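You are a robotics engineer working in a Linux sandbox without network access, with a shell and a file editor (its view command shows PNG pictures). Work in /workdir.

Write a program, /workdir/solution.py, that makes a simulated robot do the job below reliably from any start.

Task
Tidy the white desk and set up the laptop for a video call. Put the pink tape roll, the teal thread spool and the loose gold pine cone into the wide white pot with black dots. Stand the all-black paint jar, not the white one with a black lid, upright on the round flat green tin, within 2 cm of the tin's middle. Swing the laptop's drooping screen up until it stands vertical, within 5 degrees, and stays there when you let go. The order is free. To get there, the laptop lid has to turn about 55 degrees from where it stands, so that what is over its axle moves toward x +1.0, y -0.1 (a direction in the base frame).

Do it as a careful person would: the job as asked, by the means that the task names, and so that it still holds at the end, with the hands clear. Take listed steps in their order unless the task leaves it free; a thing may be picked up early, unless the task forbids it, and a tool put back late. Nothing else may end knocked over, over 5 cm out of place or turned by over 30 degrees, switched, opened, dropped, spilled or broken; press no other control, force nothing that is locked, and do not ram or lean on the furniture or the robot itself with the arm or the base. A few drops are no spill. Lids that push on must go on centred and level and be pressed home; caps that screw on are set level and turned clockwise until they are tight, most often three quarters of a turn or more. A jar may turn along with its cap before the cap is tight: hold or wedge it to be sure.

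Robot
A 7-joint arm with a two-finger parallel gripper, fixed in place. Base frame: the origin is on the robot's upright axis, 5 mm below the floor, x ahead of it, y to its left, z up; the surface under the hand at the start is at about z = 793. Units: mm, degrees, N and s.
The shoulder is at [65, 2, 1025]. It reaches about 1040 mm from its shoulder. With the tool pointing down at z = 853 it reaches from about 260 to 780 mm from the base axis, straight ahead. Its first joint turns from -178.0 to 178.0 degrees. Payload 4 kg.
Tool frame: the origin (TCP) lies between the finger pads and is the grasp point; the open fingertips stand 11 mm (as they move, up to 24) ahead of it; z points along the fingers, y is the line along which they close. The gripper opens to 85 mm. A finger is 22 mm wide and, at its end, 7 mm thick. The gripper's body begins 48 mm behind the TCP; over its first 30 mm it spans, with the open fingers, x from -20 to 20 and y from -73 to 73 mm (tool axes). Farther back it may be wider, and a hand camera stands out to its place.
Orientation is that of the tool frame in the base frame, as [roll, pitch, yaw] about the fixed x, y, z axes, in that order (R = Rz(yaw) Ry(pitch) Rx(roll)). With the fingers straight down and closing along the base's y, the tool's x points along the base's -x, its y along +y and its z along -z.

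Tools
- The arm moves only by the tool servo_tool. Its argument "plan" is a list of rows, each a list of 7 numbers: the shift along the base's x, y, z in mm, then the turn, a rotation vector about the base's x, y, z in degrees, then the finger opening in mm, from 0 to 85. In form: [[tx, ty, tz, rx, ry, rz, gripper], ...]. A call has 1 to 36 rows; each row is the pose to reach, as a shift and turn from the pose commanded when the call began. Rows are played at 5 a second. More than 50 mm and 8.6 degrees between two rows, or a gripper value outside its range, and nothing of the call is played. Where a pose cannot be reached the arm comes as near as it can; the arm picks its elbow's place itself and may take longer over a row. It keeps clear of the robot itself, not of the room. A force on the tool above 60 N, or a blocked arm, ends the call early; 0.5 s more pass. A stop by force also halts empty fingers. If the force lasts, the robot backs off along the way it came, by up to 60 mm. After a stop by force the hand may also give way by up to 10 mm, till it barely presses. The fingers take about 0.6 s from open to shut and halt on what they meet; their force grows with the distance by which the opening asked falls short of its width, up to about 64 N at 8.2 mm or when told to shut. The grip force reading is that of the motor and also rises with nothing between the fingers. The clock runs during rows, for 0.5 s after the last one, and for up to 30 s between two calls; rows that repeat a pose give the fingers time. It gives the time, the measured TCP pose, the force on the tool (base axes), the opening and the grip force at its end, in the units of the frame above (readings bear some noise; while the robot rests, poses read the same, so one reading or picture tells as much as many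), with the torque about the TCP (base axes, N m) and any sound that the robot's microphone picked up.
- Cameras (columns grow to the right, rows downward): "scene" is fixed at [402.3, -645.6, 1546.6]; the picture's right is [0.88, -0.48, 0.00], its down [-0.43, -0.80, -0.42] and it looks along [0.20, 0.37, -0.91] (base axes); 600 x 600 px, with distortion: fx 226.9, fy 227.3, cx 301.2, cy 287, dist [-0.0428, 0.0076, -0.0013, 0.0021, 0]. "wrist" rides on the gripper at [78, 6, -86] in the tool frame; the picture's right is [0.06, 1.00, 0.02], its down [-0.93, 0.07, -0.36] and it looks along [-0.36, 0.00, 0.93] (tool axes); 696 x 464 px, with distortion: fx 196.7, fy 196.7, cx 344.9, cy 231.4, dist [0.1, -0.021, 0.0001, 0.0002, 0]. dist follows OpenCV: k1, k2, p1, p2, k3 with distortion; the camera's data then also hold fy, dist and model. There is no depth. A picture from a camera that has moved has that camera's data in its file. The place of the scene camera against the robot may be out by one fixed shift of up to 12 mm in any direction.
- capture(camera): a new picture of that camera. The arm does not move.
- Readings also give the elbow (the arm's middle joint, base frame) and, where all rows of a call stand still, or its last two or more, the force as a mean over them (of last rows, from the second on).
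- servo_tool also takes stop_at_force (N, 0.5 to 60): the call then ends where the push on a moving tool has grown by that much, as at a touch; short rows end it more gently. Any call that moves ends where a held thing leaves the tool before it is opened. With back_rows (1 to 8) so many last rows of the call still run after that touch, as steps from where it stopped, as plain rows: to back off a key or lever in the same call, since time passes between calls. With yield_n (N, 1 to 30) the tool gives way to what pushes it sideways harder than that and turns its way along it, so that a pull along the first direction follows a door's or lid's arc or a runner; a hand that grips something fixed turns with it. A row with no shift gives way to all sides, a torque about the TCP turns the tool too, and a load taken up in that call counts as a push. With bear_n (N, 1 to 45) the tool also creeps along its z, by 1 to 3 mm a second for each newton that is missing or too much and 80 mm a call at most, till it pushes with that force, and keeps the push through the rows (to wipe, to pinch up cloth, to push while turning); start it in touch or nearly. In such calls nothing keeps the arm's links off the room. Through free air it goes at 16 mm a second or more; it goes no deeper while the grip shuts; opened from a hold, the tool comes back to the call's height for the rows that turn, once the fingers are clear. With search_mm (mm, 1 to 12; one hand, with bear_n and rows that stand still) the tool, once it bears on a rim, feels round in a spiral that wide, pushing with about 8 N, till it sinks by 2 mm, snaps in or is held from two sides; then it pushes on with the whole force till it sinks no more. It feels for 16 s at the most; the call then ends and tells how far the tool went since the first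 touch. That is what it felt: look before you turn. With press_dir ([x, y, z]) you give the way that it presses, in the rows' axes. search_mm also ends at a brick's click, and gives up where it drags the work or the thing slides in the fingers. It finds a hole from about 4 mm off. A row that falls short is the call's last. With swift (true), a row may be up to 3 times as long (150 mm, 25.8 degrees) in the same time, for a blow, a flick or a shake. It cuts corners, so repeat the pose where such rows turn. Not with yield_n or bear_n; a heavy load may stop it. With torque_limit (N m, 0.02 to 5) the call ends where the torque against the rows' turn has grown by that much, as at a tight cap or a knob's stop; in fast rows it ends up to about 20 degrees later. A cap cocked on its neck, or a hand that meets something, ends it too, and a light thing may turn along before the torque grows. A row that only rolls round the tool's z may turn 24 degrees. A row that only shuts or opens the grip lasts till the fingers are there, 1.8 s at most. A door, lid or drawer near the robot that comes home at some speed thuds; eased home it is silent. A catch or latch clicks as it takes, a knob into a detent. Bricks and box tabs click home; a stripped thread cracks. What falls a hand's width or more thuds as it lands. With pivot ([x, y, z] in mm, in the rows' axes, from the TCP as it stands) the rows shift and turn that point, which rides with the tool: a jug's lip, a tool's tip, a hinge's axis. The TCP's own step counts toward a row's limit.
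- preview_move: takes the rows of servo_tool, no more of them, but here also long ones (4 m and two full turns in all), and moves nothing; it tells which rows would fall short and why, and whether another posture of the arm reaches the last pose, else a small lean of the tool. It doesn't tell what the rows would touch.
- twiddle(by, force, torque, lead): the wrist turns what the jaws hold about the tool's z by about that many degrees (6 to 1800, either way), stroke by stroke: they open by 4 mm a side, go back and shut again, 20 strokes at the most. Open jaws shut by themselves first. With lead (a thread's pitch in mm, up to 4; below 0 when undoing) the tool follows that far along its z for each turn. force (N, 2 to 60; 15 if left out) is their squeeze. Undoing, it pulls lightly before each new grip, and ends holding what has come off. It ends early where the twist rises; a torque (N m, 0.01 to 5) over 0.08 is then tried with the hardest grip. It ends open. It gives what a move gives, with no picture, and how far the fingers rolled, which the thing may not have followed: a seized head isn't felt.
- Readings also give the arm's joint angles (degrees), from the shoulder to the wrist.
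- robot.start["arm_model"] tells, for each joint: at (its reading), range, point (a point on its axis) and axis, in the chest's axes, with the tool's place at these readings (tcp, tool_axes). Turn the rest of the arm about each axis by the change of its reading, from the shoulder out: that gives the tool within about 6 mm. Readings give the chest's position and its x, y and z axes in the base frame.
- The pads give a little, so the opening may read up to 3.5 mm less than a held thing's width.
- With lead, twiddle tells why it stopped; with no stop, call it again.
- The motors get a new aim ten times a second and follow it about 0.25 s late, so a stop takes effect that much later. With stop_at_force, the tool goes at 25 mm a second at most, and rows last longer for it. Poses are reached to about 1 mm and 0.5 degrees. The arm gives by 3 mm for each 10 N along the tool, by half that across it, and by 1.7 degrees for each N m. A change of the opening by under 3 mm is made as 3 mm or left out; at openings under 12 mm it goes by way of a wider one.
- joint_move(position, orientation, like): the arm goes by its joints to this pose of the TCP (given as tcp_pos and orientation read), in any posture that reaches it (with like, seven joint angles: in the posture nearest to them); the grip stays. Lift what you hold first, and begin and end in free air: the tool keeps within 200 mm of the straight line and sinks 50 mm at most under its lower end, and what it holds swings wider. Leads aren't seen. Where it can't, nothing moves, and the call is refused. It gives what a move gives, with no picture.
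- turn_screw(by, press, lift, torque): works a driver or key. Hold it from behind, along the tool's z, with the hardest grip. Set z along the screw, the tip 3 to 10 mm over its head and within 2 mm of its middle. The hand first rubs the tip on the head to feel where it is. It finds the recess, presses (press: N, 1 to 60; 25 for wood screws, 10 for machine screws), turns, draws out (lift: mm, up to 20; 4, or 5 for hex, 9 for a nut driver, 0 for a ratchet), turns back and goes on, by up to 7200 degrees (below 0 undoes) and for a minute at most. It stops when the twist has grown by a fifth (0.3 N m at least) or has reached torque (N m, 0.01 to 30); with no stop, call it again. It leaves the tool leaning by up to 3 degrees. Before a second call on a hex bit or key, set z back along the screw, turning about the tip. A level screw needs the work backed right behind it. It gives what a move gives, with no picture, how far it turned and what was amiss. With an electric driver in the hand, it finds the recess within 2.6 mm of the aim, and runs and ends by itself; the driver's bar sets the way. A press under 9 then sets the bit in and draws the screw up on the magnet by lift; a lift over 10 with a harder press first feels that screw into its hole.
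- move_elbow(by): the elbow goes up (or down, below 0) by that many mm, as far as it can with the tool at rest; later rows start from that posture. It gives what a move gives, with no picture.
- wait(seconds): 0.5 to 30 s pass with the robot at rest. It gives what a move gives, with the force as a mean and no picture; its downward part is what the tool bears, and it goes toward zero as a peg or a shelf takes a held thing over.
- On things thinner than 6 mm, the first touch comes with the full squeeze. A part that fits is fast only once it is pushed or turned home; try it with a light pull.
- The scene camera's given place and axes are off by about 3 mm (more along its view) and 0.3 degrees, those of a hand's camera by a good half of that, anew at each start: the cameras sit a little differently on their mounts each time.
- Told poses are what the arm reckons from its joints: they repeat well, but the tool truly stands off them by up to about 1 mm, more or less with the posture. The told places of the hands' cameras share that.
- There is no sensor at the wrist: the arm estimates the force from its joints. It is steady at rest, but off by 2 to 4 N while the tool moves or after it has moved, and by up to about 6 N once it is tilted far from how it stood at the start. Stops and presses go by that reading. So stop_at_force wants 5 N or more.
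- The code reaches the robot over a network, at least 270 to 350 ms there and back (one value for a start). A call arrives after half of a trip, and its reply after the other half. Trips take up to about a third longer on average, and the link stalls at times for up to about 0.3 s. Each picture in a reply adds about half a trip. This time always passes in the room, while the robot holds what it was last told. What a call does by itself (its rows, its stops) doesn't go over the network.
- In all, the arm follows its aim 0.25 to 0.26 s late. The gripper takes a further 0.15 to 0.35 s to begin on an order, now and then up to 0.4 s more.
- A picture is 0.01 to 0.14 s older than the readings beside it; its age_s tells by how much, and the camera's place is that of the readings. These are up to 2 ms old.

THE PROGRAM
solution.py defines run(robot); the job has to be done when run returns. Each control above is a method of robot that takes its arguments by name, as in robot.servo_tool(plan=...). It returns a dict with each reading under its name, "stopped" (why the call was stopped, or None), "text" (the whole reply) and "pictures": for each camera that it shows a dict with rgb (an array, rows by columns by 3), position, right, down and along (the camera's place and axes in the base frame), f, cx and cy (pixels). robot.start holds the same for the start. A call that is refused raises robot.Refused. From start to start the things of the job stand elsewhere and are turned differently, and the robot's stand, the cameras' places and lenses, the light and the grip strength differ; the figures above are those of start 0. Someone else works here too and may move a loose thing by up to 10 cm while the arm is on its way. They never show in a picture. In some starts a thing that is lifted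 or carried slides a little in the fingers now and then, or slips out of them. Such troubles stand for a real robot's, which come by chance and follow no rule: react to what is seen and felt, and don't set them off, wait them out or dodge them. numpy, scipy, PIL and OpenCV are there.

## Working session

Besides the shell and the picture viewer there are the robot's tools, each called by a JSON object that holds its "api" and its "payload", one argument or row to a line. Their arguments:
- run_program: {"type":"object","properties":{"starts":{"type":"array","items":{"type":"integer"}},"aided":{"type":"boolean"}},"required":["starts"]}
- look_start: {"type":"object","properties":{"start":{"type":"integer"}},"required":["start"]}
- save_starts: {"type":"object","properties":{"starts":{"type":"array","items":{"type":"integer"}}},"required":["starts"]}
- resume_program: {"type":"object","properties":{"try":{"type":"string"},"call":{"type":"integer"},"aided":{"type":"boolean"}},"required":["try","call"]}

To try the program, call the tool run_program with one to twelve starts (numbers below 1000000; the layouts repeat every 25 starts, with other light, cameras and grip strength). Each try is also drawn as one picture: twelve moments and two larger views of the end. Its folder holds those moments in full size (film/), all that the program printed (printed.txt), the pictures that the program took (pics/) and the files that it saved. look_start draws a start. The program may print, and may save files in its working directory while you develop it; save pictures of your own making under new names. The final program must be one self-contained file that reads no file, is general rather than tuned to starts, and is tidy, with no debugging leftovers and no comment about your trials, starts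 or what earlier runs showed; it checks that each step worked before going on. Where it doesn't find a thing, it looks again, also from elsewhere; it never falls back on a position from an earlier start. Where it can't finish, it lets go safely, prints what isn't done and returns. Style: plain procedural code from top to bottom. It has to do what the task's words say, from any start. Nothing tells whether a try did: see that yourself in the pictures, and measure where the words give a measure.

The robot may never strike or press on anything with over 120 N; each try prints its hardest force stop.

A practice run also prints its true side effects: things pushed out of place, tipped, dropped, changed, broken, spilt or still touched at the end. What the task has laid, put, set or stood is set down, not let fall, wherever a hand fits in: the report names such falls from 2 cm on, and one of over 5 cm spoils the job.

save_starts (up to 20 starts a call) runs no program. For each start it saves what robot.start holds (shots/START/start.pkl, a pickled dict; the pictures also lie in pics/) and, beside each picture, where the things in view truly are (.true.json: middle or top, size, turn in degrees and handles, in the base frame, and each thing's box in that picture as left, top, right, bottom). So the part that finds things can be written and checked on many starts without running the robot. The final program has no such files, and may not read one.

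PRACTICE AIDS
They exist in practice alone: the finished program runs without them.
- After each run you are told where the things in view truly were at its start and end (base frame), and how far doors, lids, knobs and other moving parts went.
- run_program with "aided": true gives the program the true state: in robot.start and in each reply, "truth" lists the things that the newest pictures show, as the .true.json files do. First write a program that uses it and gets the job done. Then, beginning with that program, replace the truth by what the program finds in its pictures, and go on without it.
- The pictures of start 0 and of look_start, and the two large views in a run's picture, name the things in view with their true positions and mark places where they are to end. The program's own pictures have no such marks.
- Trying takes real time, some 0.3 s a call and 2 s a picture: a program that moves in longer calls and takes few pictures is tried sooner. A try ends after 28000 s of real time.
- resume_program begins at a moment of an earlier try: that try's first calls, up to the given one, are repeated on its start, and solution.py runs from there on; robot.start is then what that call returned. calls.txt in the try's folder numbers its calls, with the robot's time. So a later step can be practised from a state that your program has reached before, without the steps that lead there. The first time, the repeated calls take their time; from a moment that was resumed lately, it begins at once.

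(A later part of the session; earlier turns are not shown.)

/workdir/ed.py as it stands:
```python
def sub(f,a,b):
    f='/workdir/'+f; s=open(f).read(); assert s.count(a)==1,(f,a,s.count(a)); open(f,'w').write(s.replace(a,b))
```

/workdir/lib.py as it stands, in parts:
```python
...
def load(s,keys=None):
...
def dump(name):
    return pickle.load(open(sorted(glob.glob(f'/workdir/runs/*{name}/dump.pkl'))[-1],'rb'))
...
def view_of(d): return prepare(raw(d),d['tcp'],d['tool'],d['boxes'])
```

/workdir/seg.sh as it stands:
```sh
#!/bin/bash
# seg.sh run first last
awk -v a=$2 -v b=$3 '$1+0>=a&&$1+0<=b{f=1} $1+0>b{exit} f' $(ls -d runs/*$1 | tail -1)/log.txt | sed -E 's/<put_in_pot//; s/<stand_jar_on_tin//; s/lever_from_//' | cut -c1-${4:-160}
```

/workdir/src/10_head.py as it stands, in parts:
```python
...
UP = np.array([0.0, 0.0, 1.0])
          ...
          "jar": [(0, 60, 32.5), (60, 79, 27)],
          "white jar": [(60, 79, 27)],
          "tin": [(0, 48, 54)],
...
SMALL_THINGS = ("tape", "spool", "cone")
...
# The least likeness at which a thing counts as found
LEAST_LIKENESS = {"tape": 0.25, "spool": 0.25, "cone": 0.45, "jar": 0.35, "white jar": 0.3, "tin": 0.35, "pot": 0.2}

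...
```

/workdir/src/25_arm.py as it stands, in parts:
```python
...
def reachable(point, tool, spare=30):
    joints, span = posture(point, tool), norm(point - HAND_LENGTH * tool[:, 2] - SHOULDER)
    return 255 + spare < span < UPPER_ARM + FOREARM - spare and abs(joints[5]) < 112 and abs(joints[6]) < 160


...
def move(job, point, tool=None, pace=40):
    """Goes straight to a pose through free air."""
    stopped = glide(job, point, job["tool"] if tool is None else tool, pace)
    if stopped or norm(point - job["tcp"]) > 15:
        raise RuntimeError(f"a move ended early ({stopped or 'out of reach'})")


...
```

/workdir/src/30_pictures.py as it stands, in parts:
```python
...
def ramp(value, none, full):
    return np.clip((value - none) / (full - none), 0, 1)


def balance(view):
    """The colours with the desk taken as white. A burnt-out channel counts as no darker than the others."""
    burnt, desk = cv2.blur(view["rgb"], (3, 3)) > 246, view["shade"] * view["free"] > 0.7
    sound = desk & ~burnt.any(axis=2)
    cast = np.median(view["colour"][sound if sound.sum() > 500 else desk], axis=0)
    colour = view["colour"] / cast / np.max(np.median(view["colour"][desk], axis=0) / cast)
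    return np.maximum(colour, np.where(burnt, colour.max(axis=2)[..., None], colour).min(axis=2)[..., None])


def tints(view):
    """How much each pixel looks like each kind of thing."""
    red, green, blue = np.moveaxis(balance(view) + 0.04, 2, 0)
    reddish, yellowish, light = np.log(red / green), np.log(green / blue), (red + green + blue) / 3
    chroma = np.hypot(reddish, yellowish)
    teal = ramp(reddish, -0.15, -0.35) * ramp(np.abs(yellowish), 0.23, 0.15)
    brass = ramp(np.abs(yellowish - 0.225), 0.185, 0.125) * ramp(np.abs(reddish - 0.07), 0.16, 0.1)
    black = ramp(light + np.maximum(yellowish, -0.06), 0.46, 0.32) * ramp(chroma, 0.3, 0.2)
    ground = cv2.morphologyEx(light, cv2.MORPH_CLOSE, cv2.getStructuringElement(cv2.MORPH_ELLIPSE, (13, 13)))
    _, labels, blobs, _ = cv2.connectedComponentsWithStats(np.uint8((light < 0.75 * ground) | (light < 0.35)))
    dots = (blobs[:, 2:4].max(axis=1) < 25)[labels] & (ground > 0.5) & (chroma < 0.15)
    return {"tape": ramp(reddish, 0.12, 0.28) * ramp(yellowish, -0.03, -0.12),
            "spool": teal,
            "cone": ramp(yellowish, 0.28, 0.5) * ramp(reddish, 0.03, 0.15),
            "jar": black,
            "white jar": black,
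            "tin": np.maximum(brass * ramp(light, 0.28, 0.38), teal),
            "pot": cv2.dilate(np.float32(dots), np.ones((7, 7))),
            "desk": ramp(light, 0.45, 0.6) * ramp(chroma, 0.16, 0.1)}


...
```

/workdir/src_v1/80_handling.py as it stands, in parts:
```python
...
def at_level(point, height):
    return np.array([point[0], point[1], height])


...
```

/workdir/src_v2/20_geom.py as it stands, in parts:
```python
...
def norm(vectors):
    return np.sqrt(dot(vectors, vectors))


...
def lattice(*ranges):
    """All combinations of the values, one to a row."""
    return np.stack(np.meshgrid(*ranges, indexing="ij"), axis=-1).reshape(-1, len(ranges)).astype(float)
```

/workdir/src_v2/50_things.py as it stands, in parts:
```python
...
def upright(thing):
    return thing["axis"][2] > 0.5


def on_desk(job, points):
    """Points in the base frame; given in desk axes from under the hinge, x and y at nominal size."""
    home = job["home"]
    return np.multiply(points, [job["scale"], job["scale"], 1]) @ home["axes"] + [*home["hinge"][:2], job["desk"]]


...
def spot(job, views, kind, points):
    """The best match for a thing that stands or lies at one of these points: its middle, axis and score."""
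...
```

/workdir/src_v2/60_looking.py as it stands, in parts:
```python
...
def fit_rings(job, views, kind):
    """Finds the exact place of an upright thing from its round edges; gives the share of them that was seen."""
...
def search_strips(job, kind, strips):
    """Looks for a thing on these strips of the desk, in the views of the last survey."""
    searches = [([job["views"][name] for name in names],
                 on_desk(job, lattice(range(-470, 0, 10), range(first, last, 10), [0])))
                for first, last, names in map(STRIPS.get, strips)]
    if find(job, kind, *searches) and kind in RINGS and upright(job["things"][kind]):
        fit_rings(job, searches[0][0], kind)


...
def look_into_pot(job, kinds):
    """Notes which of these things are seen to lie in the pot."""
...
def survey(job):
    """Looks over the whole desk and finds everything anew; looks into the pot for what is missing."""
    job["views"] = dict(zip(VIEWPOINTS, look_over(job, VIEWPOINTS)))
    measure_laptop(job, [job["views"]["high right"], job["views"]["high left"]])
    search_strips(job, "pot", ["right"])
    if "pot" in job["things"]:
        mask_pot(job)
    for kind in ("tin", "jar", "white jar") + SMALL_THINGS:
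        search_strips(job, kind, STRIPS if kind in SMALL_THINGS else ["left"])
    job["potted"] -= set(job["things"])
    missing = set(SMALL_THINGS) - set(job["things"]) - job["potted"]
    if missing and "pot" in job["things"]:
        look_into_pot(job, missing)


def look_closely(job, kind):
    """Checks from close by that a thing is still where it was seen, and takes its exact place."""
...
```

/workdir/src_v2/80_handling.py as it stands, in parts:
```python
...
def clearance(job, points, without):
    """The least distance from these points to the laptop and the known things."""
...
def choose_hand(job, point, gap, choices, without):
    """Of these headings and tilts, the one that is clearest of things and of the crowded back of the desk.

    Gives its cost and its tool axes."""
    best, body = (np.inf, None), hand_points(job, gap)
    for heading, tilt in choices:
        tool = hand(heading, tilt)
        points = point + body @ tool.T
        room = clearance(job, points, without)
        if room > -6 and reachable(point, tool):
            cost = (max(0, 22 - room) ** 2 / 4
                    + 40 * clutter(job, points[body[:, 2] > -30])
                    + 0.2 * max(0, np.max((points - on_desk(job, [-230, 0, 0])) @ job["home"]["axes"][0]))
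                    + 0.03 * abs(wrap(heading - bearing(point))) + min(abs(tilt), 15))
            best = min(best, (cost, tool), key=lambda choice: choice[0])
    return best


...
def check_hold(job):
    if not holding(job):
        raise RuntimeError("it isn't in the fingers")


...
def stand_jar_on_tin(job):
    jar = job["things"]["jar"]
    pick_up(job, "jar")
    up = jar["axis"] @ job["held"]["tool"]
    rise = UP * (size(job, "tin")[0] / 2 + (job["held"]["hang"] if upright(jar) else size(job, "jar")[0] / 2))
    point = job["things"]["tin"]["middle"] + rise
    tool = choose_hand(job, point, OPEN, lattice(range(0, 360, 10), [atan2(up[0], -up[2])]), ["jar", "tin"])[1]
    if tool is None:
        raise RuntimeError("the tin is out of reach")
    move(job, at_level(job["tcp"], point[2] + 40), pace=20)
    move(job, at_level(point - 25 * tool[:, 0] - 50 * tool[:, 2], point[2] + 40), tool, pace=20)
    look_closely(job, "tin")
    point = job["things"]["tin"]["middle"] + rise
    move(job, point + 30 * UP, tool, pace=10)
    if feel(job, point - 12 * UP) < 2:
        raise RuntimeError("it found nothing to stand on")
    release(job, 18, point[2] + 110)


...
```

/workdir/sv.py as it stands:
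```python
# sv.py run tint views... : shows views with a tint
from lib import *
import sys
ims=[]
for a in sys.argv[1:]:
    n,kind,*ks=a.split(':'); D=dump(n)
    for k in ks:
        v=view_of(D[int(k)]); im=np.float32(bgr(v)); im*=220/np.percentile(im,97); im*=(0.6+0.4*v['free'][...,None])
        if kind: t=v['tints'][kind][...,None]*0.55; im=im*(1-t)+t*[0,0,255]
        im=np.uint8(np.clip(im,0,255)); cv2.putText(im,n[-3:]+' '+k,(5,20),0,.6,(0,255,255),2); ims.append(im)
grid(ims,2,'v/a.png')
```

```bash
cd /workdir && python - <<'P'
from lib import *
for n in ('054_start415','051_start251','054_start406','054_start407'):
    D=dump(n); ks=[i for i,d in enumerate(D) if 'survey' in d['who'] and 'look_into_pot' not in d['who']]; print(n,ks[:5],ks[-5:])
P
grep "spot pot" runs/054_start415/log.txt
```

```text
054_start415 [14, 15, 16, 17, 18] [62, 63, 64, 65, 66]
051_start251 [20, 21, 22, 23, 24] [48, 49, 50, 51, 52]
054_start406 [14, 15, 16, 17, 18] [78, 79, 80, 81, 82]
054_start407 [24, 25, 26, 27, 28] [95, 96, 97, 98, 99]
spot pot [14, 15] 0.46 [651, -477, 793] [0. 0. 1.] 
spot pot [19, 20] 0.42 [651, -481, 793] [0. 0. 1.] 
spot pot [24, 25] 0.47 [651, -481, 793] [0. 0. 1.] 
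spot pot [31, 32] 0.46 [656, -478, 793] [0. 0. 1.] 
spot pot [38, 39] 0.36 [655, -478, 793] [0. 0. 1.] 
spot pot [45, 46] 0.42 [658, -484, 793] [0. 0. 1.] 
spot pot [52, 53] 0.41 [656, -484, 793] [0. 0. 1.] 
spot pot [57, 58] 0.52 [657, -479, 793] [0. 0. 1.] 
spot pot [62, 63] 0.03 [654, -500, 793] [0. 0. 1.] 
```

```bash
cd /workdir && python sv.py 054_start415:pot:57:62:63 051_start251:pot:20
```

```text
(no output)
```

View /workdir/v/a.png

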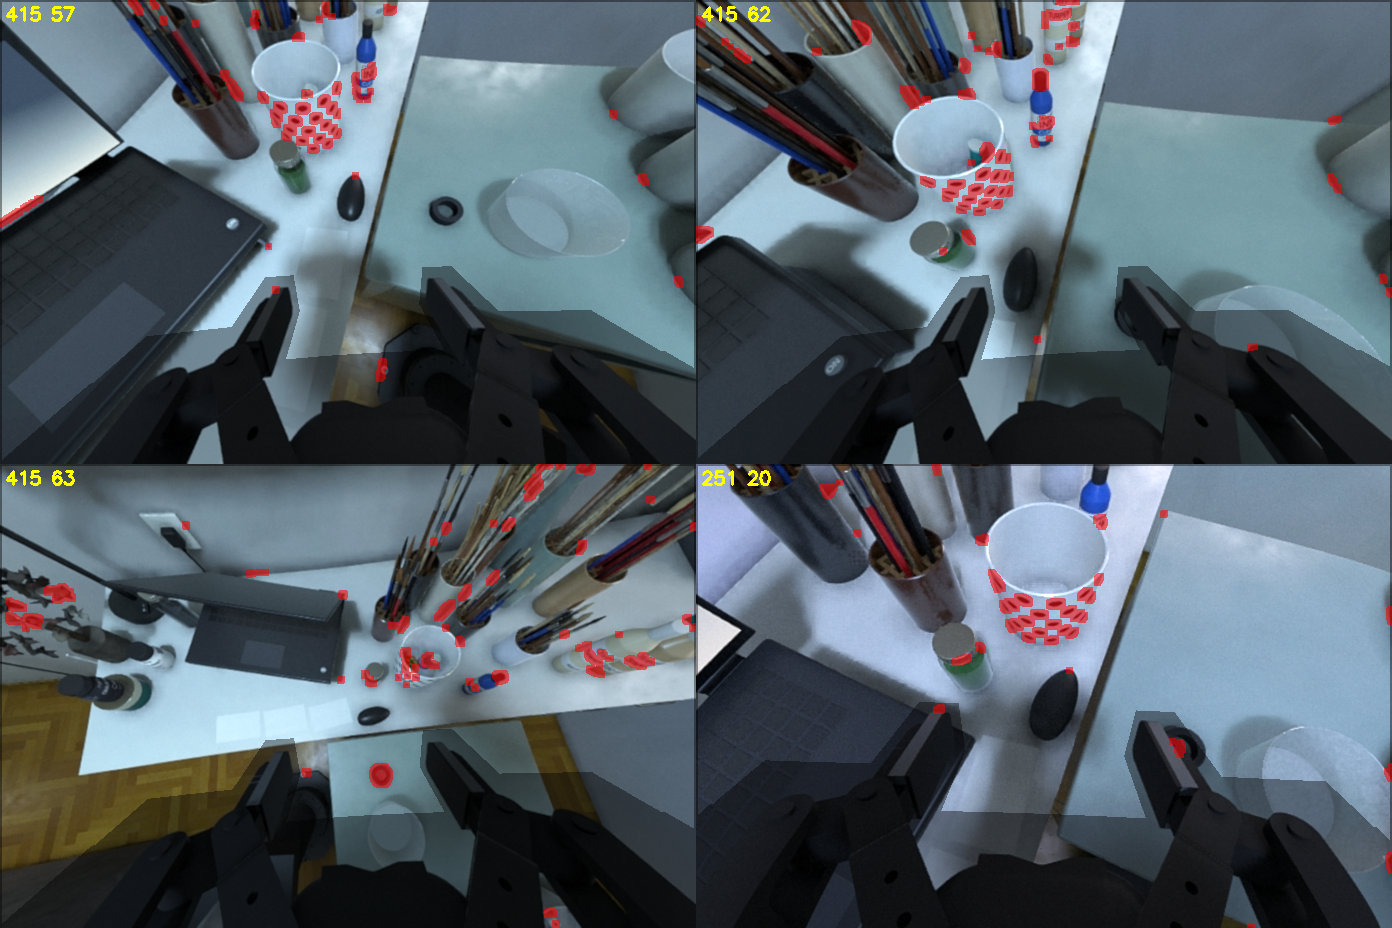

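```bash
cd /workdir && cat > t41.py <<'P'
# caches survey views (prepared lazily) and tests the pot's tint
from lib import *
import sys,lib
from multiprocessing import Pool
def dots_of(view):
    red, green, blue = np.moveaxis(balance(view) + 0.04, 2, 0)
    reddish, yellowish, light = np.log(red / green), np.log(green / blue), (red + green + blue) / 3
    chroma = np.hypot(reddish, yellowish)
    ground = cv2.morphologyEx(light, cv2.MORPH_CLOSE, cv2.getStructuringElement(cv2.MORPH_ELLIPSE, (13, 13)))
    _, labels, blobs, _ = cv2.connectedComponentsWithStats(np.uint8((light < 0.75 * ground) | (light < 0.35)))
    return np.float32((blobs[:, 2:4].max(axis=1) < 25)[labels] & (ground > 0.5) & (chroma < 0.15))
E=lambda n:cv2.getStructuringElement(cv2.MORPH_ELLIPSE,(n,n))
def one(f):
    D=pickle.load(open(f,'rb')); ks=[i for i,d in enumerate(D) if 'survey' in d['who'] and 'look_into_pot' not in d['who']]
    if len(ks)<10: return
    out=f.split('/')[1][2:].replace('_start',':')
    for grp in (ks[:2],ks[-5:-3]):
        J=D[grp[0]]['job']; V=[view_of(D[k]) for k in grp]; Ds=[dots_of(v) for v in V]
        P=on_desk(J, lattice(range(-470, 0, 10), range(-700,-220, 10), [0])); out+=' |'
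        for op in (lambda d:cv2.dilate(d,np.ones((7,7))),lambda d:cv2.morphologyEx(d,cv2.MORPH_CLOSE,E(13)),lambda d:cv2.morphologyEx(d,cv2.MORPH_CLOSE,E(21))):
            for v,d in zip(V,Ds): v['tints']['pot']=op(d)
            r=spot(J,V,'pot',P); r2=spot(J,V,'pot',P[norm((P-r['middle'])[:,:2])>90]) if 'middle' in r else r
            J['things']['pot']=r; s=fit_rings(J,V,'pot')
            out+='  %2d/%2d d%2d r%2d'%(100*r['score'],100*r2['score'],norm(J['things']['pot']['middle']-r['middle']),100*s)
    return out
for o in Pool(2).map(one,sorted(glob.glob('runs/05[14]*/dump.pkl'))):
    if o: print(o)
P
time python t41.py
```

```text
1:251 |  26/ 5 d14 r86  32/ 0 d 6 r85  53/ 0 d 6 r86 |  26/ 8 d15 r84  31/ 2 d 7 r84  51/ 3 d 7 r84
1:254 |  32/ 0 d14 r69  21/ 0 d11 r66  49/ 0 d 4 r70 |  33/ 0 d13 r69  25/ 0 d 3 r73  49/ 0 d 4 r71
1:260 |  54/ 9 d 4 r81  32/ 1 d 6 r81  53/ 2 d 3 r81 |  56/12 d 4 r80  37/ 2 d 6 r80  54/ 3 d 3 r81
1:271 |  52/ 4 d 2 r70  34/ 3 d 4 r68  59/ 0 d 6 r69 |  53/ 6 d 6 r76  33/ 2 d 8 r74  58/ 3 d 7 r75
1:305 |  47/ 6 d 8 r75  32/ 2 d 1 r73  53/ 2 d 4 r71 |  34/10 d 5 r79  19/ 5 d 5 r80  34/ 5 d13 r74
1:308 |  49/ 4 d 2 r72  28/ 3 d 9 r70  56/ 2 d 2 r72 |  49/ 4 d 2 r73  29/ 0 d 3 r73  59/ 1 d 5 r73
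4:406 |  49/ 3 d 1 r71  28/ 0 d 5 r70  51/ 1 d 0 r71 |  38/ 5 d 1 r71  21/ 2 d 3 r69  37/ 2 d 5 r69
4:407 |  32/ 3 d13 r65  20/ 0 d 3 r65  42/ 0 d 8 r65 |  31/ 2 d10 r69  18/ 1 d 9 r67  39/ 0 d 7 r68
4:412 |  53/ 7 d 1 r80  43/ 1 d 7 r77  58/ 2 d 7 r80 |  46/ 6 d 1 r80  51/ 5 d 6 r80  61/ 4 d 7 r81
4:413 |  50/ 1 d 3 r75  40/ 0 d 7 r76  57/ 3 d 4 r74 |  45/ 8 d 1 r78  38/ 0 d 4 r80  61/ 3 d 1 r77
4:414 |  52/ 1 d 6 r82  32/ 0 d 7 r81  60/ 1 d 3 r82 |  50/ 1 d 4 r83  33/ 0 d 3 r83  59/ 6 d 7 r83
4:415 |  46/ 2 d 4 r70  38/ 0 d 1 r69  47/ 3 d 1 r69 |   3/ 0 d16 r81  21/ 2 d12 r80  33/ 0 d13 r81
4:416 |  60/ 7 d 7 r70  51/ 2 d 7 r70  59/ 8 d10 r70 |  61/13 d 3 r76  51/ 0 d 2 r76  56/ 8 d 9 r78
4:417 |  52/ 3 d 4 r72  19/ 0 d21 r71  55/ 0 d 4 r70 |  47/ 5 d 6 r75  23/ 0 d10 r75  54/ 0 d 4 r76
4:418 |  53/12 d 2 r77  40/ 3 d 8 r77  53/11 d 8 r77 |  54/ 7 d 5 r79  44/ 3 d 1 r78  53/10 d 7 r79
4:419 |  48/ 9 d 4 r81  31/ 3 d 0 r81  52/ 3 d 2 r81 |  56/12 d 3 r83  34/ 3 d 2 r82  54/ 3 d 2 r82
4:422 |  38/ 3 d13 r80  43/ 1 d 5 r80  52/ 3 d 4 r79 |  45/ 8 d 3 r77  39/ 3 d 5 r76  49/ 3 d12 r77
4:423 |  45/ 1 d 7 r72  37/ 0 d 2 r70  52/ 1 d 2 r72 |  50/ 0 d 3 r75  38/ 1 d10 r73  53/ 1 d 5 r74
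real	0m33.911s
user	1m4.582s
sys	0m1.099s
```

```bash
cd /workdir && python - <<'P'
from ed import sub
sub('src/30_pictures.py','''def balance(view):''','''def fill_gaps(image, width):
    return cv2.morphologyEx(np.float32(image), cv2.MORPH_CLOSE,
                            cv2.getStructuringElement(cv2.MORPH_ELLIPSE, (width, width)))


def balance(view):''')
sub('src/30_pictures.py','''cv2.morphologyEx(light, cv2.MORPH_CLOSE, cv2.getStructuringElement(cv2.MORPH_ELLIPSE, (13, 13)))''','''fill_gaps(light, 13)''')
sub('src/30_pictures.py','''cv2.dilate(np.float32(dots), np.ones((7, 7)))''','''fill_gaps(dots, 21)''')
sub('src/10_head.py','"pot": 0.2}','"pot": 0.18}')
P
python sv.py 054_start406:jar:15:16:17:18
```

```text
(no output)
```

View /workdir/v/a.png

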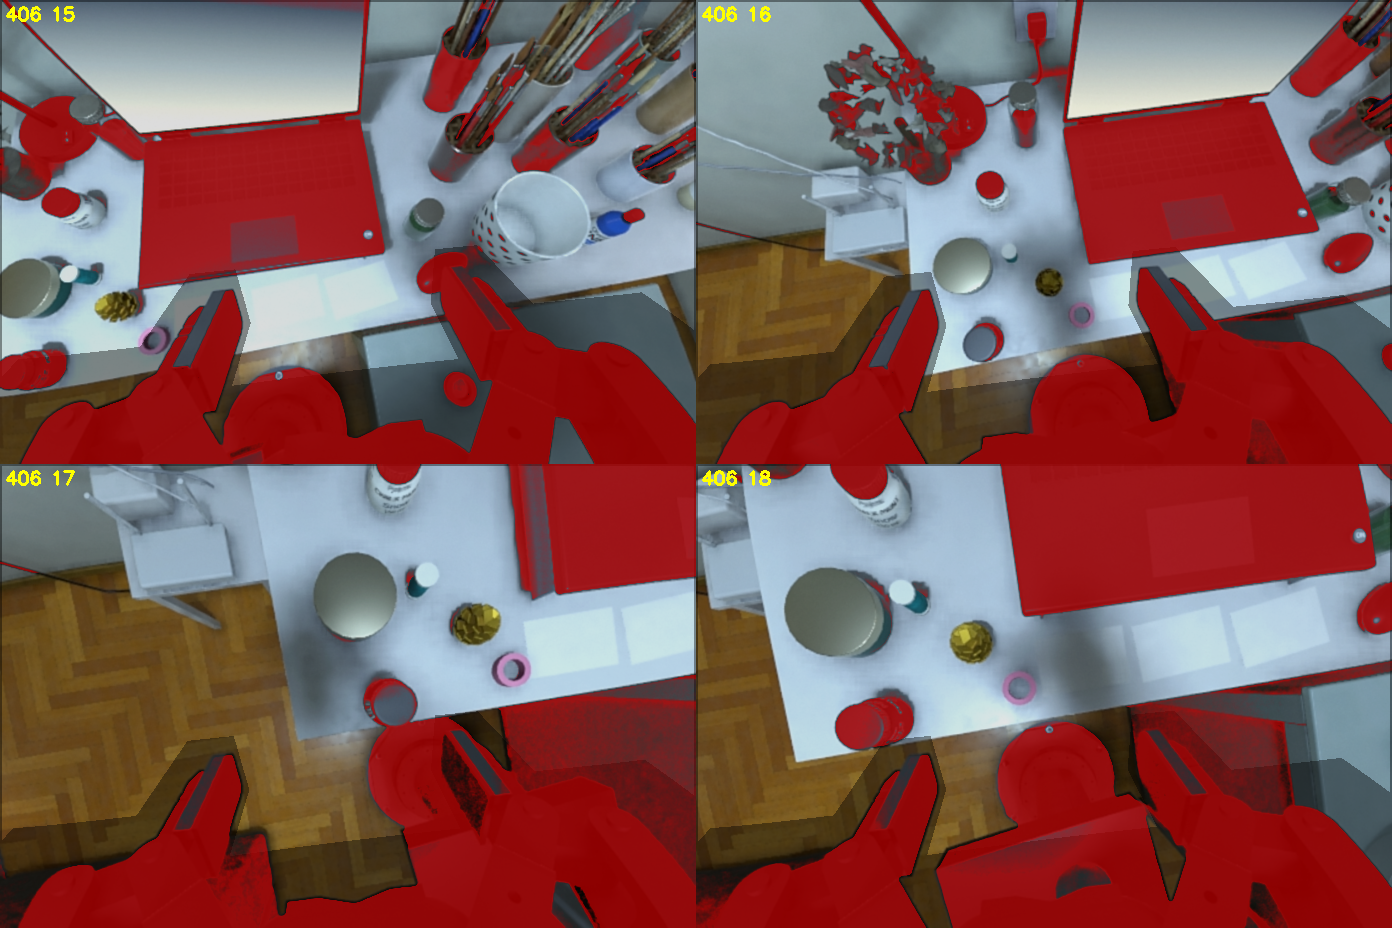

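```bash
cd /workdir && cat > t42.py <<'P'
from lib import *
import sys,lib
from multiprocessing import Pool
def ch(view):
    red, green, blue = np.moveaxis(balance(view) + 0.04, 2, 0)
    reddish, yellowish, light = np.log(red / green), np.log(green / blue), (red + green + blue) / 3
    return reddish,yellowish,light,np.hypot(reddish, yellowish)
def one(f):
    D=pickle.load(open(f,'rb')); ks=[i for i,d in enumerate(D) if 'survey' in d['who'] and 'look_into_pot' not in d['who']]
    if len(ks)<10: return
    out=f.split('/')[1][2:].replace('_start',':')
    for grp in (ks[1:5],ks[-4:]):
        J=D[grp[0]]['job']; V=[view_of(D[k]) for k in grp]; C=[ch(v) for v in V]
        P=on_desk(J, lattice(range(-470, 0, 10), range(90,620, 10), [0])); out+=' |'
        for a,b in ((.46,.32),(.54,.4),(.62,.46)):
            for v,(r,y,l,c) in zip(V,C): v['tints']['jar']=np.float32(ramp(l + np.maximum(y, -0.06), a,b) * ramp(c, 0.3, 0.2))
            J['things']={}; t=spot(J,V,'tin',P); J['things']['tin']=t
            r=spot(J,V,'jar',P); r2=spot(J,V,'jar',P[norm((P-r['middle'])[:,:2])>90]) if 'middle' in r else r
            out+='  %2d%s/%2d%s t%2d'%(100*r['score'],'lu'[int(upright(r))],100*r2['score'],'lu'[int(upright(r2))] if 'axis' in r2 else ' ',100*t['score'])
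    return out
for o in Pool(2).map(one,sorted(glob.glob('runs/05[14]*/dump.pkl'))):
    if o: print(o)
P
time python t42.py
```

```text
1:251 |  70u/43l t86  74u/41l t86  72u/41l t87 |  82u/33u t66  86u/40l t68  87u/42l t68
1:254 |  77u/35l t84  80u/48l t85  79u/52l t86 |  79u/35l t60  84u/50l t63  79u/51l t63
1:260 |  65u/41u t83  68u/42l t83  73u/50l t84 |  81u/41u t56  88u/43l t59  88u/51l t60
1:271 |  57u/41u t83  64u/48u t84  69u/54u t84 |  86u/41u t60  88u/52u t62  84u/55u t60
1:305 |  66u/39u t83  74u/37l t83  77u/38l t84 |  76u/31l t60  78u/31l t62  76u/34l t62
1:308 |  72u/37u t85  73u/47l t85  71u/51u t86 |  83u/38l t62  83u/49l t63  76u/51u t62
4:406 |  36l/35u t81  48u/38l t81  58u/43u t82 |  68u/32l t81  64u/32l t82  61u/33l t82
4:407 |  71u/35l t79  79u/36u t80  81u/39l t80 |  34u/32l t81  41l/33l t81  42l/33l t82
4:412 |  77u/42u t82  80u/50l t83  78u/55l t84 |  77u/41u t57  79u/53l t59  77u/55l t58
4:413 |  76u/41u t85  82u/40l t85  81u/43l t86 |  85u/41u t63  86u/40l t65  82u/45l t65
4:414 |  80u/39u t80  80u/51l t81  76u/53l t81 |  81u/38l t54  82u/52l t56  78u/52l t55
4:415 |  60u/39u t76  65u/46l t77  68u/49l t77 |  79u/36u t54  81u/54u t57  76u/56u t55
4:416 |  67u/38u t82  72u/43l t82  77u/50u t82 |  79u/38u t54  82u/44l t56  79u/51u t55
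4:417 |  66u/39u t85  72u/50u t85  77u/53u t86 |  82u/39u t64  85u/52u t67  81u/52u t67
4:418 |  69u/40u t77  73u/38l t78  77u/49u t78 |  78u/39l t51  80u/39l t53  77u/51u t52
4:419 |  64u/42u t80  71u/41l t81  76u/52u t81 |  83u/42u t55  86u/44u t57  83u/53u t56
4:422 |  70u/41u t79  77u/53u t80  78u/53u t80 |  84u/41u t58  84u/54u t59  78u/53u t57
4:423 |  66u/41l t82  68u/40l t83  71u/42u t84 |  77u/41l t59  84u/40l t62  85u/41l t63
real	5m30.259s
user	10m34.394s
sys	0m1.691s
```

```bash
cd /workdir && cat > t42.py <<'P'
from lib import *
import sys,lib
from multiprocessing import Pool
def ch(view):
    red, green, blue = np.moveaxis(balance(view) + 0.04, 2, 0)
    reddish, yellowish, light = np.log(red / green), np.log(green / blue), (red + green + blue) / 3
    return reddish,yellowish,light,np.hypot(reddish, yellowish)
def one(f):
    D=pickle.load(open(f,'rb')); ks=[i for i,d in enumerate(D) if 'survey' in d['who'] and 'look_into_pot' not in d['who']]
    if len(ks)<10: return
    out=f.split('/')[1][2:].replace('_start',':')
    for grp in (ks[1:5],):
        J=D[grp[0]]['job']; V=[view_of(D[k]) for k in grp]; C=[ch(v) for v in V]
        loc=lambda r:'%2d%s(%4d,%3d)'%(100*r['score'],'lu'[int(upright(r))],*(J['home']['axes']@(r['middle']-J['home']['hinge'])/J['scale'])[:2]) if 'axis' in r else '-'
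        P=on_desk(J, lattice(range(-470, 0, 10), range(90,620, 10), [0])); out+=' |'
        for a,b in ((.6,.44),):
            for v,(r,y,l,c) in zip(V,C): v['tints']['white jar']=v['tints']['jar']=np.float32(ramp(l + np.maximum(y, -0.06), a,b) * ramp(c, 0.3, 0.2))
            J['things']={}; t=spot(J,V,'tin',P); J['things']['tin']=t
            far=lambda P,r,d:P[norm((P-r['middle'])[:,:2])>d]
            w=spot(J,V,'white jar',P); w2=spot(J,V,'white jar',far(P,w,60))
            r=spot(J,V,'jar',P); r2=spot(J,V,'jar',far(P,r,90)); Q=far(far(P,r,90),w,60); r3=spot(J,V,'jar',Q)
            r4=spot(J,V,'jar',Q[(Q-w['middle'])@J['home']['axes'][0]<0])
            out+=' W %s %s  J %s %s %s %s'%tuple(map(loc,(w,w2,r,r2,r3,r4)))
    return out
for o in Pool(2).map(one,sorted(glob.glob('runs/05[14]*/dump.pkl'))):
    if o: print(o)
P
time python t42.py
```

```text
1:251 | W 49u(-125,372) 29u(-410,455)  J 73u(-410,465) 40l(-100,394) 40l(-115,470) 38l(-120,467)
1:254 | W 73u(-126,370) 36u(-414,455)  J 80u(-414,471) 52l( -72,492) 52l( -72,492) 26l(-477,214)
1:260 | W 78u(-127,370) 17u(-411,437)  J 72u(-414,470) 49l( -75,485) 49l( -75,485) 22l(-119,482)
1:271 | W 74u(-127,369) 30u(-415,419)  J 68u(-413,421) 54u( -84,501) 54u( -84,501) 33l(-478,213)
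1:305 | W 68u(-130,369) 32u(-412,413)  J 77u(-411,424) 38l(-105,372) 36l( -76,465) 23l(-477,207)
1:308 | W 67u(-131,368) 27u(-399,467)  J 72u(-397,474) 51u( -83,510) 51u( -83,510) 31l(-477,210)
4:406 | W 72u(-130,367) 20u(-467,237)  J 55u(-417,399) 42u( -53,506) 42u( -53,506) 37l(-478,210)
4:407 | W 65u(-130,368) 32u(-405,422)  J 81u(-403,428) 38l(-107,373) 38u( -88,493) 35l(-477,215)
4:412 | W 78u(-127,369) 27u(-377,444)  J 79u(-375,462) 55l(-104,487) 55l(-104,487) 48l(-121,491)
4:413 | W 76u(-127,370) 31u(-386,451)  J 81u(-383,464) 41l(-102,375) 40l( -60,478) 30l(-475,225)
4:414 | W 78u(-129,368) 20u(-405,434)  J 77u(-405,471) 53l( -79,494) 53l( -79,494) 40l(-476,209)
4:415 | W 76u(-126,369) 34u(-373,456)  J 67u(-370,462) 49l(-108,502) 49l(-108,502) 40l(-121,497)
4:416 | W 76u(-129,369) 29u(-421,421)  J 76u(-418,426) 49u( -77,508) 49u( -77,508) 26l(-477,200)
4:417 | W 79u(-129,369) 35u(-393,402)  J 76u(-391,405) 53u( -56,515) 53u( -56,515) 35l(-478,215)
4:418 | W 69u(-128,369) 24u(-404,407)  J 76u(-402,416) 45u( -80,487) 45u( -80,487) 30l(-478,211)
4:419 | W 75u(-129,368) 33u(-398,428)  J 74u(-396,434) 51u( -83,511) 51u( -83,511) 29l(-478,208)
4:422 | W 69u(-128,368) 31u(-399,438)  J 78u(-396,445) 54u( -96,503) 54u( -96,503) 36l(-121,492)
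4:423 | W 54u(-128,371) 30u(-423,458)  J 70u(-423,468) 42u( -91,465) 42u( -91,465) 27l(-120,455)
real	1m53.397s
user	3m39.878s
sys	0m0.849s
```

```bash
cd /workdir && python - <<'P'
from ed import sub
sub('src/30_pictures.py','0.46, 0.32)','0.6, 0.44)')
sub('src/10_head.py','"jar": 0.35,','"jar": 0.42,')
sub('src/60_looking.py','''    """Looks for a thing on these strips of the desk, in the views of the last survey."""
    searches = [([job["views"][name] for name in names],
                 on_desk(job, lattice(range(-470, 0, 10), range(first, last, 10), [0])))
''','''    """Looks for a thing on these strips of the desk, in the views of the last survey.

    The black jar isn't looked for among the dark things at the back."""
    depths = range(-460, -150 if kind == "jar" else 0, 10)
    searches = [([job["views"][name] for name in names], on_desk(job, lattice(depths, range(first, last, 10), [0])))
''')
P
grep -n "left the tool" runs/0*/log.txt | cut -c1-220; echo; grep -n "Trouble" runs/05[14]*/printed.txt | cut -c1-150
```

```text
runs/029_start250/log.txt:111:   117 s move<pick_up<stand_jar_on_tin t339 [443, 203, 870] [1, 1, -2] 58.7 0.1 [18, 30, -14, 104, 10, 47, -47] stopped in row 2: the held thing left the tool; the commanded pose is  
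runs/030_start258/log.txt:115:   109 s move<carry_to_pot<put_in_pot t324 [498, 123, 905] [0, -1, -1] 36.1 0.0 [24, 28, 13, 97, -8, 55, 1] stopped in row 3: the held thing left the tool; the commanded pose is  
runs/051_start308/log.txt:300:   231 s move<pick_up<put_in_pot t665 [604, 148, 846] [-1, -1, -2] 37.5 0.0 [16, 45, 2, 78, -2, 57, 66] stopped in row 2: the held thing left the tool; the commanded pose is  
runs/054_start407/log.txt:316:   244 s move<stand_jar_on_tin t741 [411, 245, 897] [-1, 0, 2] 53.1 0.0 [42, 26, 10, 103, -6, 51, 2] stopped in row 1: the held thing left the tool; the commanded pose is  

runs/051_start305/printed.txt:1:Trouble with the screen: a move ended early (out of reach)
runs/051_start305/printed.txt:2:Trouble with the screen: a move ended early (out of reach)
runs/051_start305/printed.txt:3:Trouble with the screen: a move ended early (out of reach)
runs/051_start308/printed.txt:1:Trouble with the cone: it isn't in the fingers
runs/051_start308/printed.txt:3:Trouble with the cone: a move ended early (stopped in row 2: the held thing left the tool; the commanded pose is now t
runs/054_start406/printed.txt:1:Trouble with the jar: a move ended early (out of reach)
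runs/054_start406/printed.txt:2:Trouble with the jar: a move ended early (out of reach)
runs/054_start406/printed.txt:3:Trouble with the jar: the jar is no longer where it was seen
runs/054_start406/printed.txt:5:Trouble with the jar: a move ended early (stopped in row 12: the arm was blocked (hand on something outside); the comm
runs/054_start406/printed.txt:6:Trouble with the jar: the jar is no longer where it was seen
runs/054_start406/printed.txt:7:Trouble with the jar: the jar is no longer where it was seen
runs/054_start407/printed.txt:1:Trouble with the tape: it isn't in the fingers
runs/054_start407/printed.txt:3:Trouble with the jar: a move ended early (stopped in row 1: the held thing left the tool; the commanded pose is now th
runs/054_start407/printed.txt:4:Trouble with the jar: the jar is no longer where it was seen
runs/054_start407/printed.txt:6:Trouble with the jar: a move ended early (stopped in row 15: the arm was blocked (hand on something outside); the comm
runs/054_start407/printed.txt:8:Trouble with the jar: a move ended early (stopped in row 15: the arm was blocked; the commanded pose is now the measur
runs/054_start407/printed.txt:9:Trouble with the jar: the jar is no longer where it was seen
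runs/054_start407/printed.txt:10:Trouble with the jar: the jar is no longer where it was seen
runs/054_start412/printed.txt:3:Trouble with the tape: it isn't in the fingers
runs/054_start413/printed.txt:1:Trouble with the tape: it isn't in the fingers
runs/054_start413/printed.txt:2:Trouble with the tape: it isn't in the fingers
runs/054_start415/printed.txt:1:Trouble with the screen: the laptop would slide out of its place
runs/054_start415/printed.txt:2:Trouble with the screen: the laptop would slide out of its place
runs/054_start415/printed.txt:3:Trouble with the screen: the laptop would slide out of its place
```

```bash
cd /workdir && ./seg.sh 054_start407 232 250 170; echo; ./seg.sh 029_start250 110 121 150; echo; ./seg.sh 051_start308 224 233 150; echo;  ./seg.sh 030_start258 102 110 150
```

```text
   233 s travel<survey t714 [358, 29, 1085] [0, 0, 0] 85.1 0.0 [37, -19, 14, 119, 19, 60, -37]  
lid 89.1 [1, 0]
spot pot [51, 52] 0.41 [396, -651, 830] [0. 0. 1.] 
rings pot [51, 52] 0.62 [399, -652, 830] 
spot tin [52, 53, 54, 55] 0.79 [573, 243, 789] [0. 0. 1.] 
rings tin [52, 53, 54, 55] 0.85 [571, 241, 788] 
spot jar [52, 53, 54, 55] 0.71 [412, 246, 804] [0. 0. 1.] 
rings jar [52, 53, 54, 55] 0.81 [410, 245, 803] 
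spot white jar [52, 53, 54, 55] 0.70 [670, 155, 804] [0. 0. 1.] 
spot tape [52, 53, 54, 55] 0.00
spot tape [52, 53, 55] 0.00
spot tape [51, 52] 0.00
spot spool [52, 53, 54, 55] 0.10 [535, 200, 780] [1. 0. 0.] 
spot spool [52, 53, 55] 0.00
spot spool [51, 52] 0.06 [503, -496, 795] [0. 0. 1.] 
spot cone [52, 53, 54, 55] 0.25 [556, 359, 789] [1. 0. 0.] 
spot cone [52, 53, 55] 0.22 [310, -97, 798] [0. 0. 1.] 
spot cone [51, 52] 0.10 [327, -728, 789] [1. 0. 0.] 
grasp jar 0
grasp jar 0
   235 s travel<pick_up t725 [409, 244, 991] [-2, 0, 2] 85.1 0.1 [43, 19, 12, 94, -4, 68, -1]  
   236 s move<pick_up t726 [410, 244, 920] [0, 0, 2] 85.1 0.0 [42, 24, 10, 102, -5, 55, 0]  
rings jar [56] 0.94 [409, 244, 803] 
   238 s move<pick_up t728 [409, 244, 921] [1, 0, 1] 85.1 0.1 [42, 23, 10, 102, -5, 55, 0]  
   239 s feel<pick_up t734 [409, 244, 809] [1, 0, 2] 85.1 0.0 [40, 34, 8, 109, -7, 37, 2]  
   240 s set_gap<pick_up t736 [409, 244, 810] [1, 2, 1] 63.2 21.3 [40, 34, 8, 109, -7, 37, 2]  
   241 s set_gap<pick_up t737 [409, 244, 810] [1, 3, 1] 63.2 27.5 [40, 34, 8, 109, -7, 37, 2]  
   242 s move<pick_up t739 [409, 245, 839] [-2, 1, -2] 63.2 27.5 [41, 31, 8, 108, -6, 42, 1]  
   243 s move t741 [409, 245, 899] [0, 0, -2] 63.7 0.1 [43, 25, 11, 104, -6, 51, 1]  
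   244 s move t741 [411, 245, 897] [-1, 0, 2] 53.1 0.0 [42, 26, 10, 103, -6, 51, 2] stopped in row 1: the held thing left the tool; the commanded pose is  
   245 s set_gap<release<let_go t743 [411, 245, 897] [-1, 0, 2] 61.2 0.0 [42, 26, 10, 103, -6, 51, 2]  
   246 s release<let_go t745 [412, 245, 996] [-2, 1, -2] 61.2 0.0 [42, 19, 10, 93, -4, 68, 1]  
   247 s travel<survey t750 [347, -368, 994] [1, 3, 2] 85.1 0.0 [8, 13, 46, 136, 109, 25, -143]  
   248 j take_posture<travel<survey t761 [348, -367, 995] [1, 3, 2] 85.1 0.0 [-27, 11, 3, 135, -75, -35, 41]  
   250 s travel<survey t767 [346, -294, 1247] [-1, 0, 1] 85.1 0.1 [53, -51, 43, 91, -136, -80, 175]  

   111 s travel<pick_up t327 [440, 202, 1018] [1, 0, -2] 85.0 0.1 [17, 19, -15, 90, 5, 72, -43]  
   112 s move<pick_up t329 [441, 203, 946] [2, -1, 0] 85.0 0.1 [18, 23, -14, 97, 6, 60, -44]  
rings jar [29] 0.94 [443, 204, 831] err [-1, 1, -1] tilt 0
   114 s move<pick_up t331 [443, 204, 947] [1, 0, 0] 85.0 0.0 [18, 24, -14, 97, 7, 60, -44]  
   115 s feel<pick_up t336 [443, 204, 838] [1, -1, 0] 85.0 0.0 [18, 33, -14, 106, 11, 43, -48]  
   116 s set_gap<pick_up t338 [443, 204, 839] [1, 0, 0] 64.8 37.0 [18, 33, -14, 106, 11, 42, -48]  
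   117 s move<pick_up t339 [443, 203, 870] [1, 1, -2] 58.7 0.1 [18, 30, -14, 104, 10, 47, -47] stopped in row 2: the held thing left the tool; the com
   118 s set_gap<release<let_go t340 [443, 203, 870] [1, 1, -2] 67.0 0.0 [18, 30, -14, 104, 10, 47, -47]  
   119 s release<let_go t344 [443, 203, 1023] [0, 0, -1] 67.0 0.1 [16, 19, -16, 88, 5, 73, -43]  
   120 s travel<survey t349 [287, -489, 1076] [3, -1, -2] 85.0 0.0 [-43, 10, 37, 106, -41, 36, 55]  
   121 j take_posture<travel<survey t352 [286, -491, 1076] [2, -1, -1] 85.0 0.0 [-72, 9, 3, 104, -31, 34, 46]  

   224 s travel<pick_up t650 [608, 150, 1010] [-2, -2, -1] 83.2 0.1 [17, 37, 3, 60, -2, 83, 66]  
   225 s move<pick_up t652 [608, 150, 939] [-1, 0, -1] 83.2 0.1 [16, 40, 2, 68, -2, 72, 66]  
spot cone [54] 0.84 [604, 147, 818] [0. 0. 1.] 
   227 s move<pick_up t654 [604, 148, 940] [-1, -2, -1] 72.4 0.0 [16, 39, 2, 70, -1, 71, 66]  
   228 s feel<pick_up t660 [604, 147, 816] [-1, -1, 0] 72.4 0.1 [16, 47, 3, 79, -2, 53, 67]  
   229 s set_gap<pick_up t662 [604, 147, 816] [0, -1, 1] 48.9 26.6 [16, 47, 3, 79, -2, 53, 67]  
   230 s set_gap<pick_up t663 [604, 147, 816] [0, -1, 1] 48.9 48.6 [16, 47, 3, 79, -2, 54, 67]  
   231 s move<pick_up t665 [604, 148, 846] [-1, -1, -2] 37.5 0.0 [16, 45, 2, 78, -2, 57, 66] stopped in row 2: the held thing left the tool; the comma
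   232 s set_gap<release<let_go t666 [604, 148, 846] [-1, -1, -2] 45.6 0.1 [16, 45, 2, 78, -2, 57, 66]  
   233 s release<let_go t669 [604, 147, 1015] [-2, -2, 0] 45.6 0.1 [16, 36, 2, 61, -1, 82, 66]  

   103 s move<pick_up t308 [497, 122, 943] [0, 2, 0] 68.0 0.1 [24, 25, 13, 94, -6, 61, 1]  
   104 s feel<pick_up t315 [498, 122, 805] [-1, 1, 1] 68.4 0.7 [23, 38, 11, 104, -11, 40, 5] stopped in row 30: the force on the tool changed by as mu
   105 s move<pick_up t317 [498, 123, 813] [1, 0, 0] 68.0 0.2 [23, 37, 11, 103, -11, 41, 4]  
   106 s set_gap<pick_up t319 [498, 123, 813] [1, 0, 3] 46.4 23.6 [23, 37, 11, 103, -11, 41, 4]  
   107 s set_gap<pick_up t321 [498, 123, 813] [1, 0, 3] 46.0 46.9 [23, 37, 11, 103, -11, 41, 4]  
   108 s move<pick_up t322 [497, 122, 842] [0, 0, 0] 46.0 46.9 [24, 34, 12, 102, -10, 45, 3]  
pot plan [-29, -14, -63] [14, -29, 17]
   109 s move<carry_to_pot t324 [498, 123, 905] [0, -1, -1] 36.1 0.0 [24, 28, 13, 97, -8, 55, 1] stopped in row 3: the held thing left the tool; the c
   110 s set_gap<release<let_go t325 [498, 123, 905] [-1, 0, -1] 44.9 0.0 [24, 28, 13, 97, -8, 56, 1]  
```

```bash
cd /workdir && python - <<'P'
from ed import sub
sub('src/60_looking.py','''    job["potted"] -= set(job["things"])
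    missing = set(SMALL_THINGS) - set(job["things"]) - job["potted"]
    if missing and "pot" in job["things"]:
        look_into_pot(job, missing)
''','''    if "pot" in job["things"]:
        job["potted"] -= set(job["things"])
        missing = set(SMALL_THINGS) - set(job["things"]) - job["potted"]
        if missing:
            look_into_pot(job, missing)
''')
sub('src/80_handling.py','''        points = point + body @ tool.T
        room = clearance(job, points, without)
        if room > -6 and reachable(point, tool):
''','''        points, retreat = point + body @ tool.T, tool[:, 2] / tool[2, 2]
        room = clearance(job, np.vstack([points + rise * retreat for rise in (0, 40, 80, 120)]), without)
        if room > -6 and reachable(point, tool) and reachable(point + 120 * retreat + 70 * UP, tool, spare=5):
''')
sub('src/80_handling.py','''    move(job, at_level(job["tcp"], point[2] + 40), pace=20)
    move(job, at_level(point - 25 * tool[:, 0] - 50 * tool[:, 2], point[2] + 40), tool, pace=20)
    look_closely(job, "tin")
    point = job["things"]["tin"]["middle"] + rise
    move(job, point + 30 * UP, tool, pace=10)
''','''    height = point[2] + (18 if upright(jar) else 35)
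    move(job, at_level(job["tcp"], height), pace=20)
    move(job, at_level(point - 25 * tool[:, 0] - 50 * tool[:, 2], height), tool, pace=20)
    look_closely(job, "tin")
    point = job["things"]["tin"]["middle"] + rise
    move(job, at_level(point, height), tool, pace=10)
    check_hold(job)
''')
P
cat exh.py; for s in 412 413 414 416 417 418 419 422 423; do echo $s $(grep -m1 "travel<pick_up<stand_jar" runs/054_start$s/log.txt | cut -c1-80); done
```

```text
# ======== experiment harness
np.set_printoptions(suppress=True, precision=1, linewidth=200)
def truth_laptop(job):
    T={t["name"]:t for t in job["robot"].capture(camera="scene")["truth"] if isinstance(t,dict)}
    if "laptop lid" not in T: T={t["name"]:t for t in job["robot"].capture(camera="wrist")["truth"] if isinstance(t,dict)}
    L=T["laptop lid"]; job["T"]=T
    return laptop_from([*L["pivot"],atan2(-L["axis"][0],L["axis"][1]),job["scale"],L["now"]])
def show(job,tag=""):
    l=truth_laptop(job); r=job["reply"]; z=l["axes"]@job["tool"][:,2]; L=job["T"]["laptop lid"]; c=l["axes"]@(np.array(L["centre"])-L["pivot"])
    tips=job["tcp"]+fingertips(r["finger_gap"])*job["tool"][:,2]
    print(tag,"lid %.1f tip %.1f"%(l["angle"],atan2(c[2],-c[0])-l["angle"]),"hinge",(l["hinge"]-job["home"]["hinge"]).astype(int),"yaw %.1f"%(l["yaw"]-job["home"]["yaw"]),"pitch %.1f"%atan2(-z[2],z[0]),"tips",(l["axes"]@(tips-l["hinge"])).round().astype(int),"F",(l["axes"]@r["ft_force"]).round().astype(int),"M",l["axes"]@r["torque"],r["finger_gap"],(r["stopped"] or "")[11:60])
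    return l
def begin(robot,home,scale,camera):
    job={"robot":robot,"gap":robot.start["finger_gap"],"held":None,"stiff":True,"aside":ASIDES[0],"things":{},"potted":set(),"tries":[],"camera":np.array(camera),"squint":-7}
    job["gap"]=min(job["gap"],85)
    note(job,robot.start); take_as_home(job,laptop_from([*home,scale,35])); job["laptop"]=truth_laptop(job)
    return job
def snap(job,name):
    v=prepare(job["robot"].capture(camera="scene")["pictures"]["scene"]); u,w=project(v,(job["tcp"]-110*job["tool"][:,2])[None])[0].astype(int)
    im=cv2.copyMakeBorder(np.uint8(np.clip(v["colour"][...,::-1],0,1)**.55*255),80,80,80,80,0)[w+20:w+140,u+10:u+150]
    job.setdefault("ims",[]).append(cv2.resize(im,None,fx=3,fy=3,interpolation=cv2.INTER_CUBIC)); cv2.imwrite("snap.png",np.hstack(job["ims"]))
def slow_lever(job, way, direction, swing, pull):
    job["gap"]=0; travel(job,*way[0],slack=5); follow(job,way[1:]); show(job,"in"); snap(job,"in")
    for force in (15,44): play(job,[0*UP]*6,bear_n=force,press_dir=[0,0,-1])
    back,axle,rows=-level(direction),level(direction+90),np.arange(1,6)[:,None]
    for k in range(job["steps"]):
        play(job,0*rows*UP,axle*rows*job["step"]/5,pivot=(fingertips(0)*job["tool"][:,2]).tolist(),bear_n=45,press_dir=(back*sin(22)-UP*cos(22)).tolist())
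        l=show(job,k); e=by_lid(l,l["angle"],LID[1]*job["scale"],0)-job["tcp"]-fingertips(0)*job["tool"][:,2]
        a=-e@job["tool"][:,2]; n=unit(np.cross(l["axes"][1],job["tool"][:,2])); e-=l["axes"][1]*(e@l["axes"][1]); print("   edge along %.0f off %.0f"%(-e@job["tool"][:,2],abs(e@n)))
        if k in job["snaps"]: snap(job,k)
    raise RuntimeError
def profile_lever(job, way, direction, swing, pull):
    job["gap"]=0; travel(job,*way[0],slack=5); follow(job,way[1:])
    for force in (15,44): play(job,[0*UP]*6,bear_n=force,press_dir=[0,0,-1])
    back,axle,rows=-level(direction),level(direction+90),np.arange(1,3)[:,None]
    for k in range(job["steps"]):
        play(job,0*rows*UP,axle*rows*job["step"]/2,pivot=(fingertips(0)*job["tool"][:,2]).tolist(),bear_n=45,press_dir=(back*sin(10)-UP*cos(10)).tolist())
        l=truth_laptop(job); e=by_lid(l,l["angle"],LID[1]*job["scale"],3)-job["tcp"]-fingertips(0)*job["tool"][:,2]
        n=unit(np.cross(l["axes"][1],job["tool"][:,2])); e-=l["axes"][1]*(e@l["axes"][1])
        print("%.1f: %.0f/%.0f x%.0f M%.1f"%(l["angle"],-e@job["tool"][:,2],abs(e@n),(l["hinge"]-job["home"]["hinge"])[0],job["reply"]["torque"][1]),end="; ")
    print()
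def shown_lever(job, way, direction, swing, pull):
    job["gap"]=0; travel(job,*way[0],slack=5); follow(job,way[1:]); show(job,"in")
    back,axle,rows=-level(direction),level(direction+90),np.arange(1,31)[:,None]; o=job["o"]
    for force in (15,44): play(job,back*o.get("pre",0)*(force>15)*rows[:6]/6,bear_n=force,press_dir=(back*sin(o.get("tilt0",0))-UP*cos(o.get("tilt0",0))).tolist())
    show(job,"pressed")
    pulls=back*o.get("pull",pull)*ramp(rows,0,o.get("ramp",16))
    for shifts,turns in ((pulls,(swing+o.get("more",0))*rows/30),(0*pulls[:8],-14*rows[:8]/8)):
        play(job,shifts,axle*turns,pivot=(fingertips(0)*job["tool"][:,2]).tolist(),bear_n=45,press_dir=(back*sin(22)-UP*cos(22)).tolist()); show(job)
    play(job,7*rows[:6]*UP); move(job,job["tcp"]+60*UP+70*back,pace=20); show(job,"out")
412 242 s travel<pick_up<stand_jar_on_tin t730 [380, 344, 1007] [-1, 0, -2] 84.7
413 238 s travel<pick_up<stand_jar_on_tin t750 [392, 261, 1025] [0, 0, -1] 85.2 0
414 209 s travel<pick_up<stand_jar_on_tin t612 [369, 364, 1019] [1, 0, -2] 85.2 0
416 222 s travel<pick_up<stand_jar_on_tin t636 [382, 310, 1022] [-2, -1, 0] 84.7
417 173 s travel<pick_up<stand_jar_on_tin t504 [428, 233, 1034] [-1, 1, 1] 85.2 0
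418 210 s travel<pick_up<stand_jar_on_tin t603 [405, 228, 1017] [0, 0, 0] 85.1 0.
419 195 s travel<pick_up<stand_jar_on_tin t597 [409, 270, 988] [-2, 0, -1] 85.1 0
422 182 s travel<pick_up<stand_jar_on_tin t538 [395, 266, 1001] [-1, 2, 0] 85.2 0
423 185 s travel<pick_up<stand_jar_on_tin t616 [400, 257, 948] [0, -3, -1] 85.3 0
```

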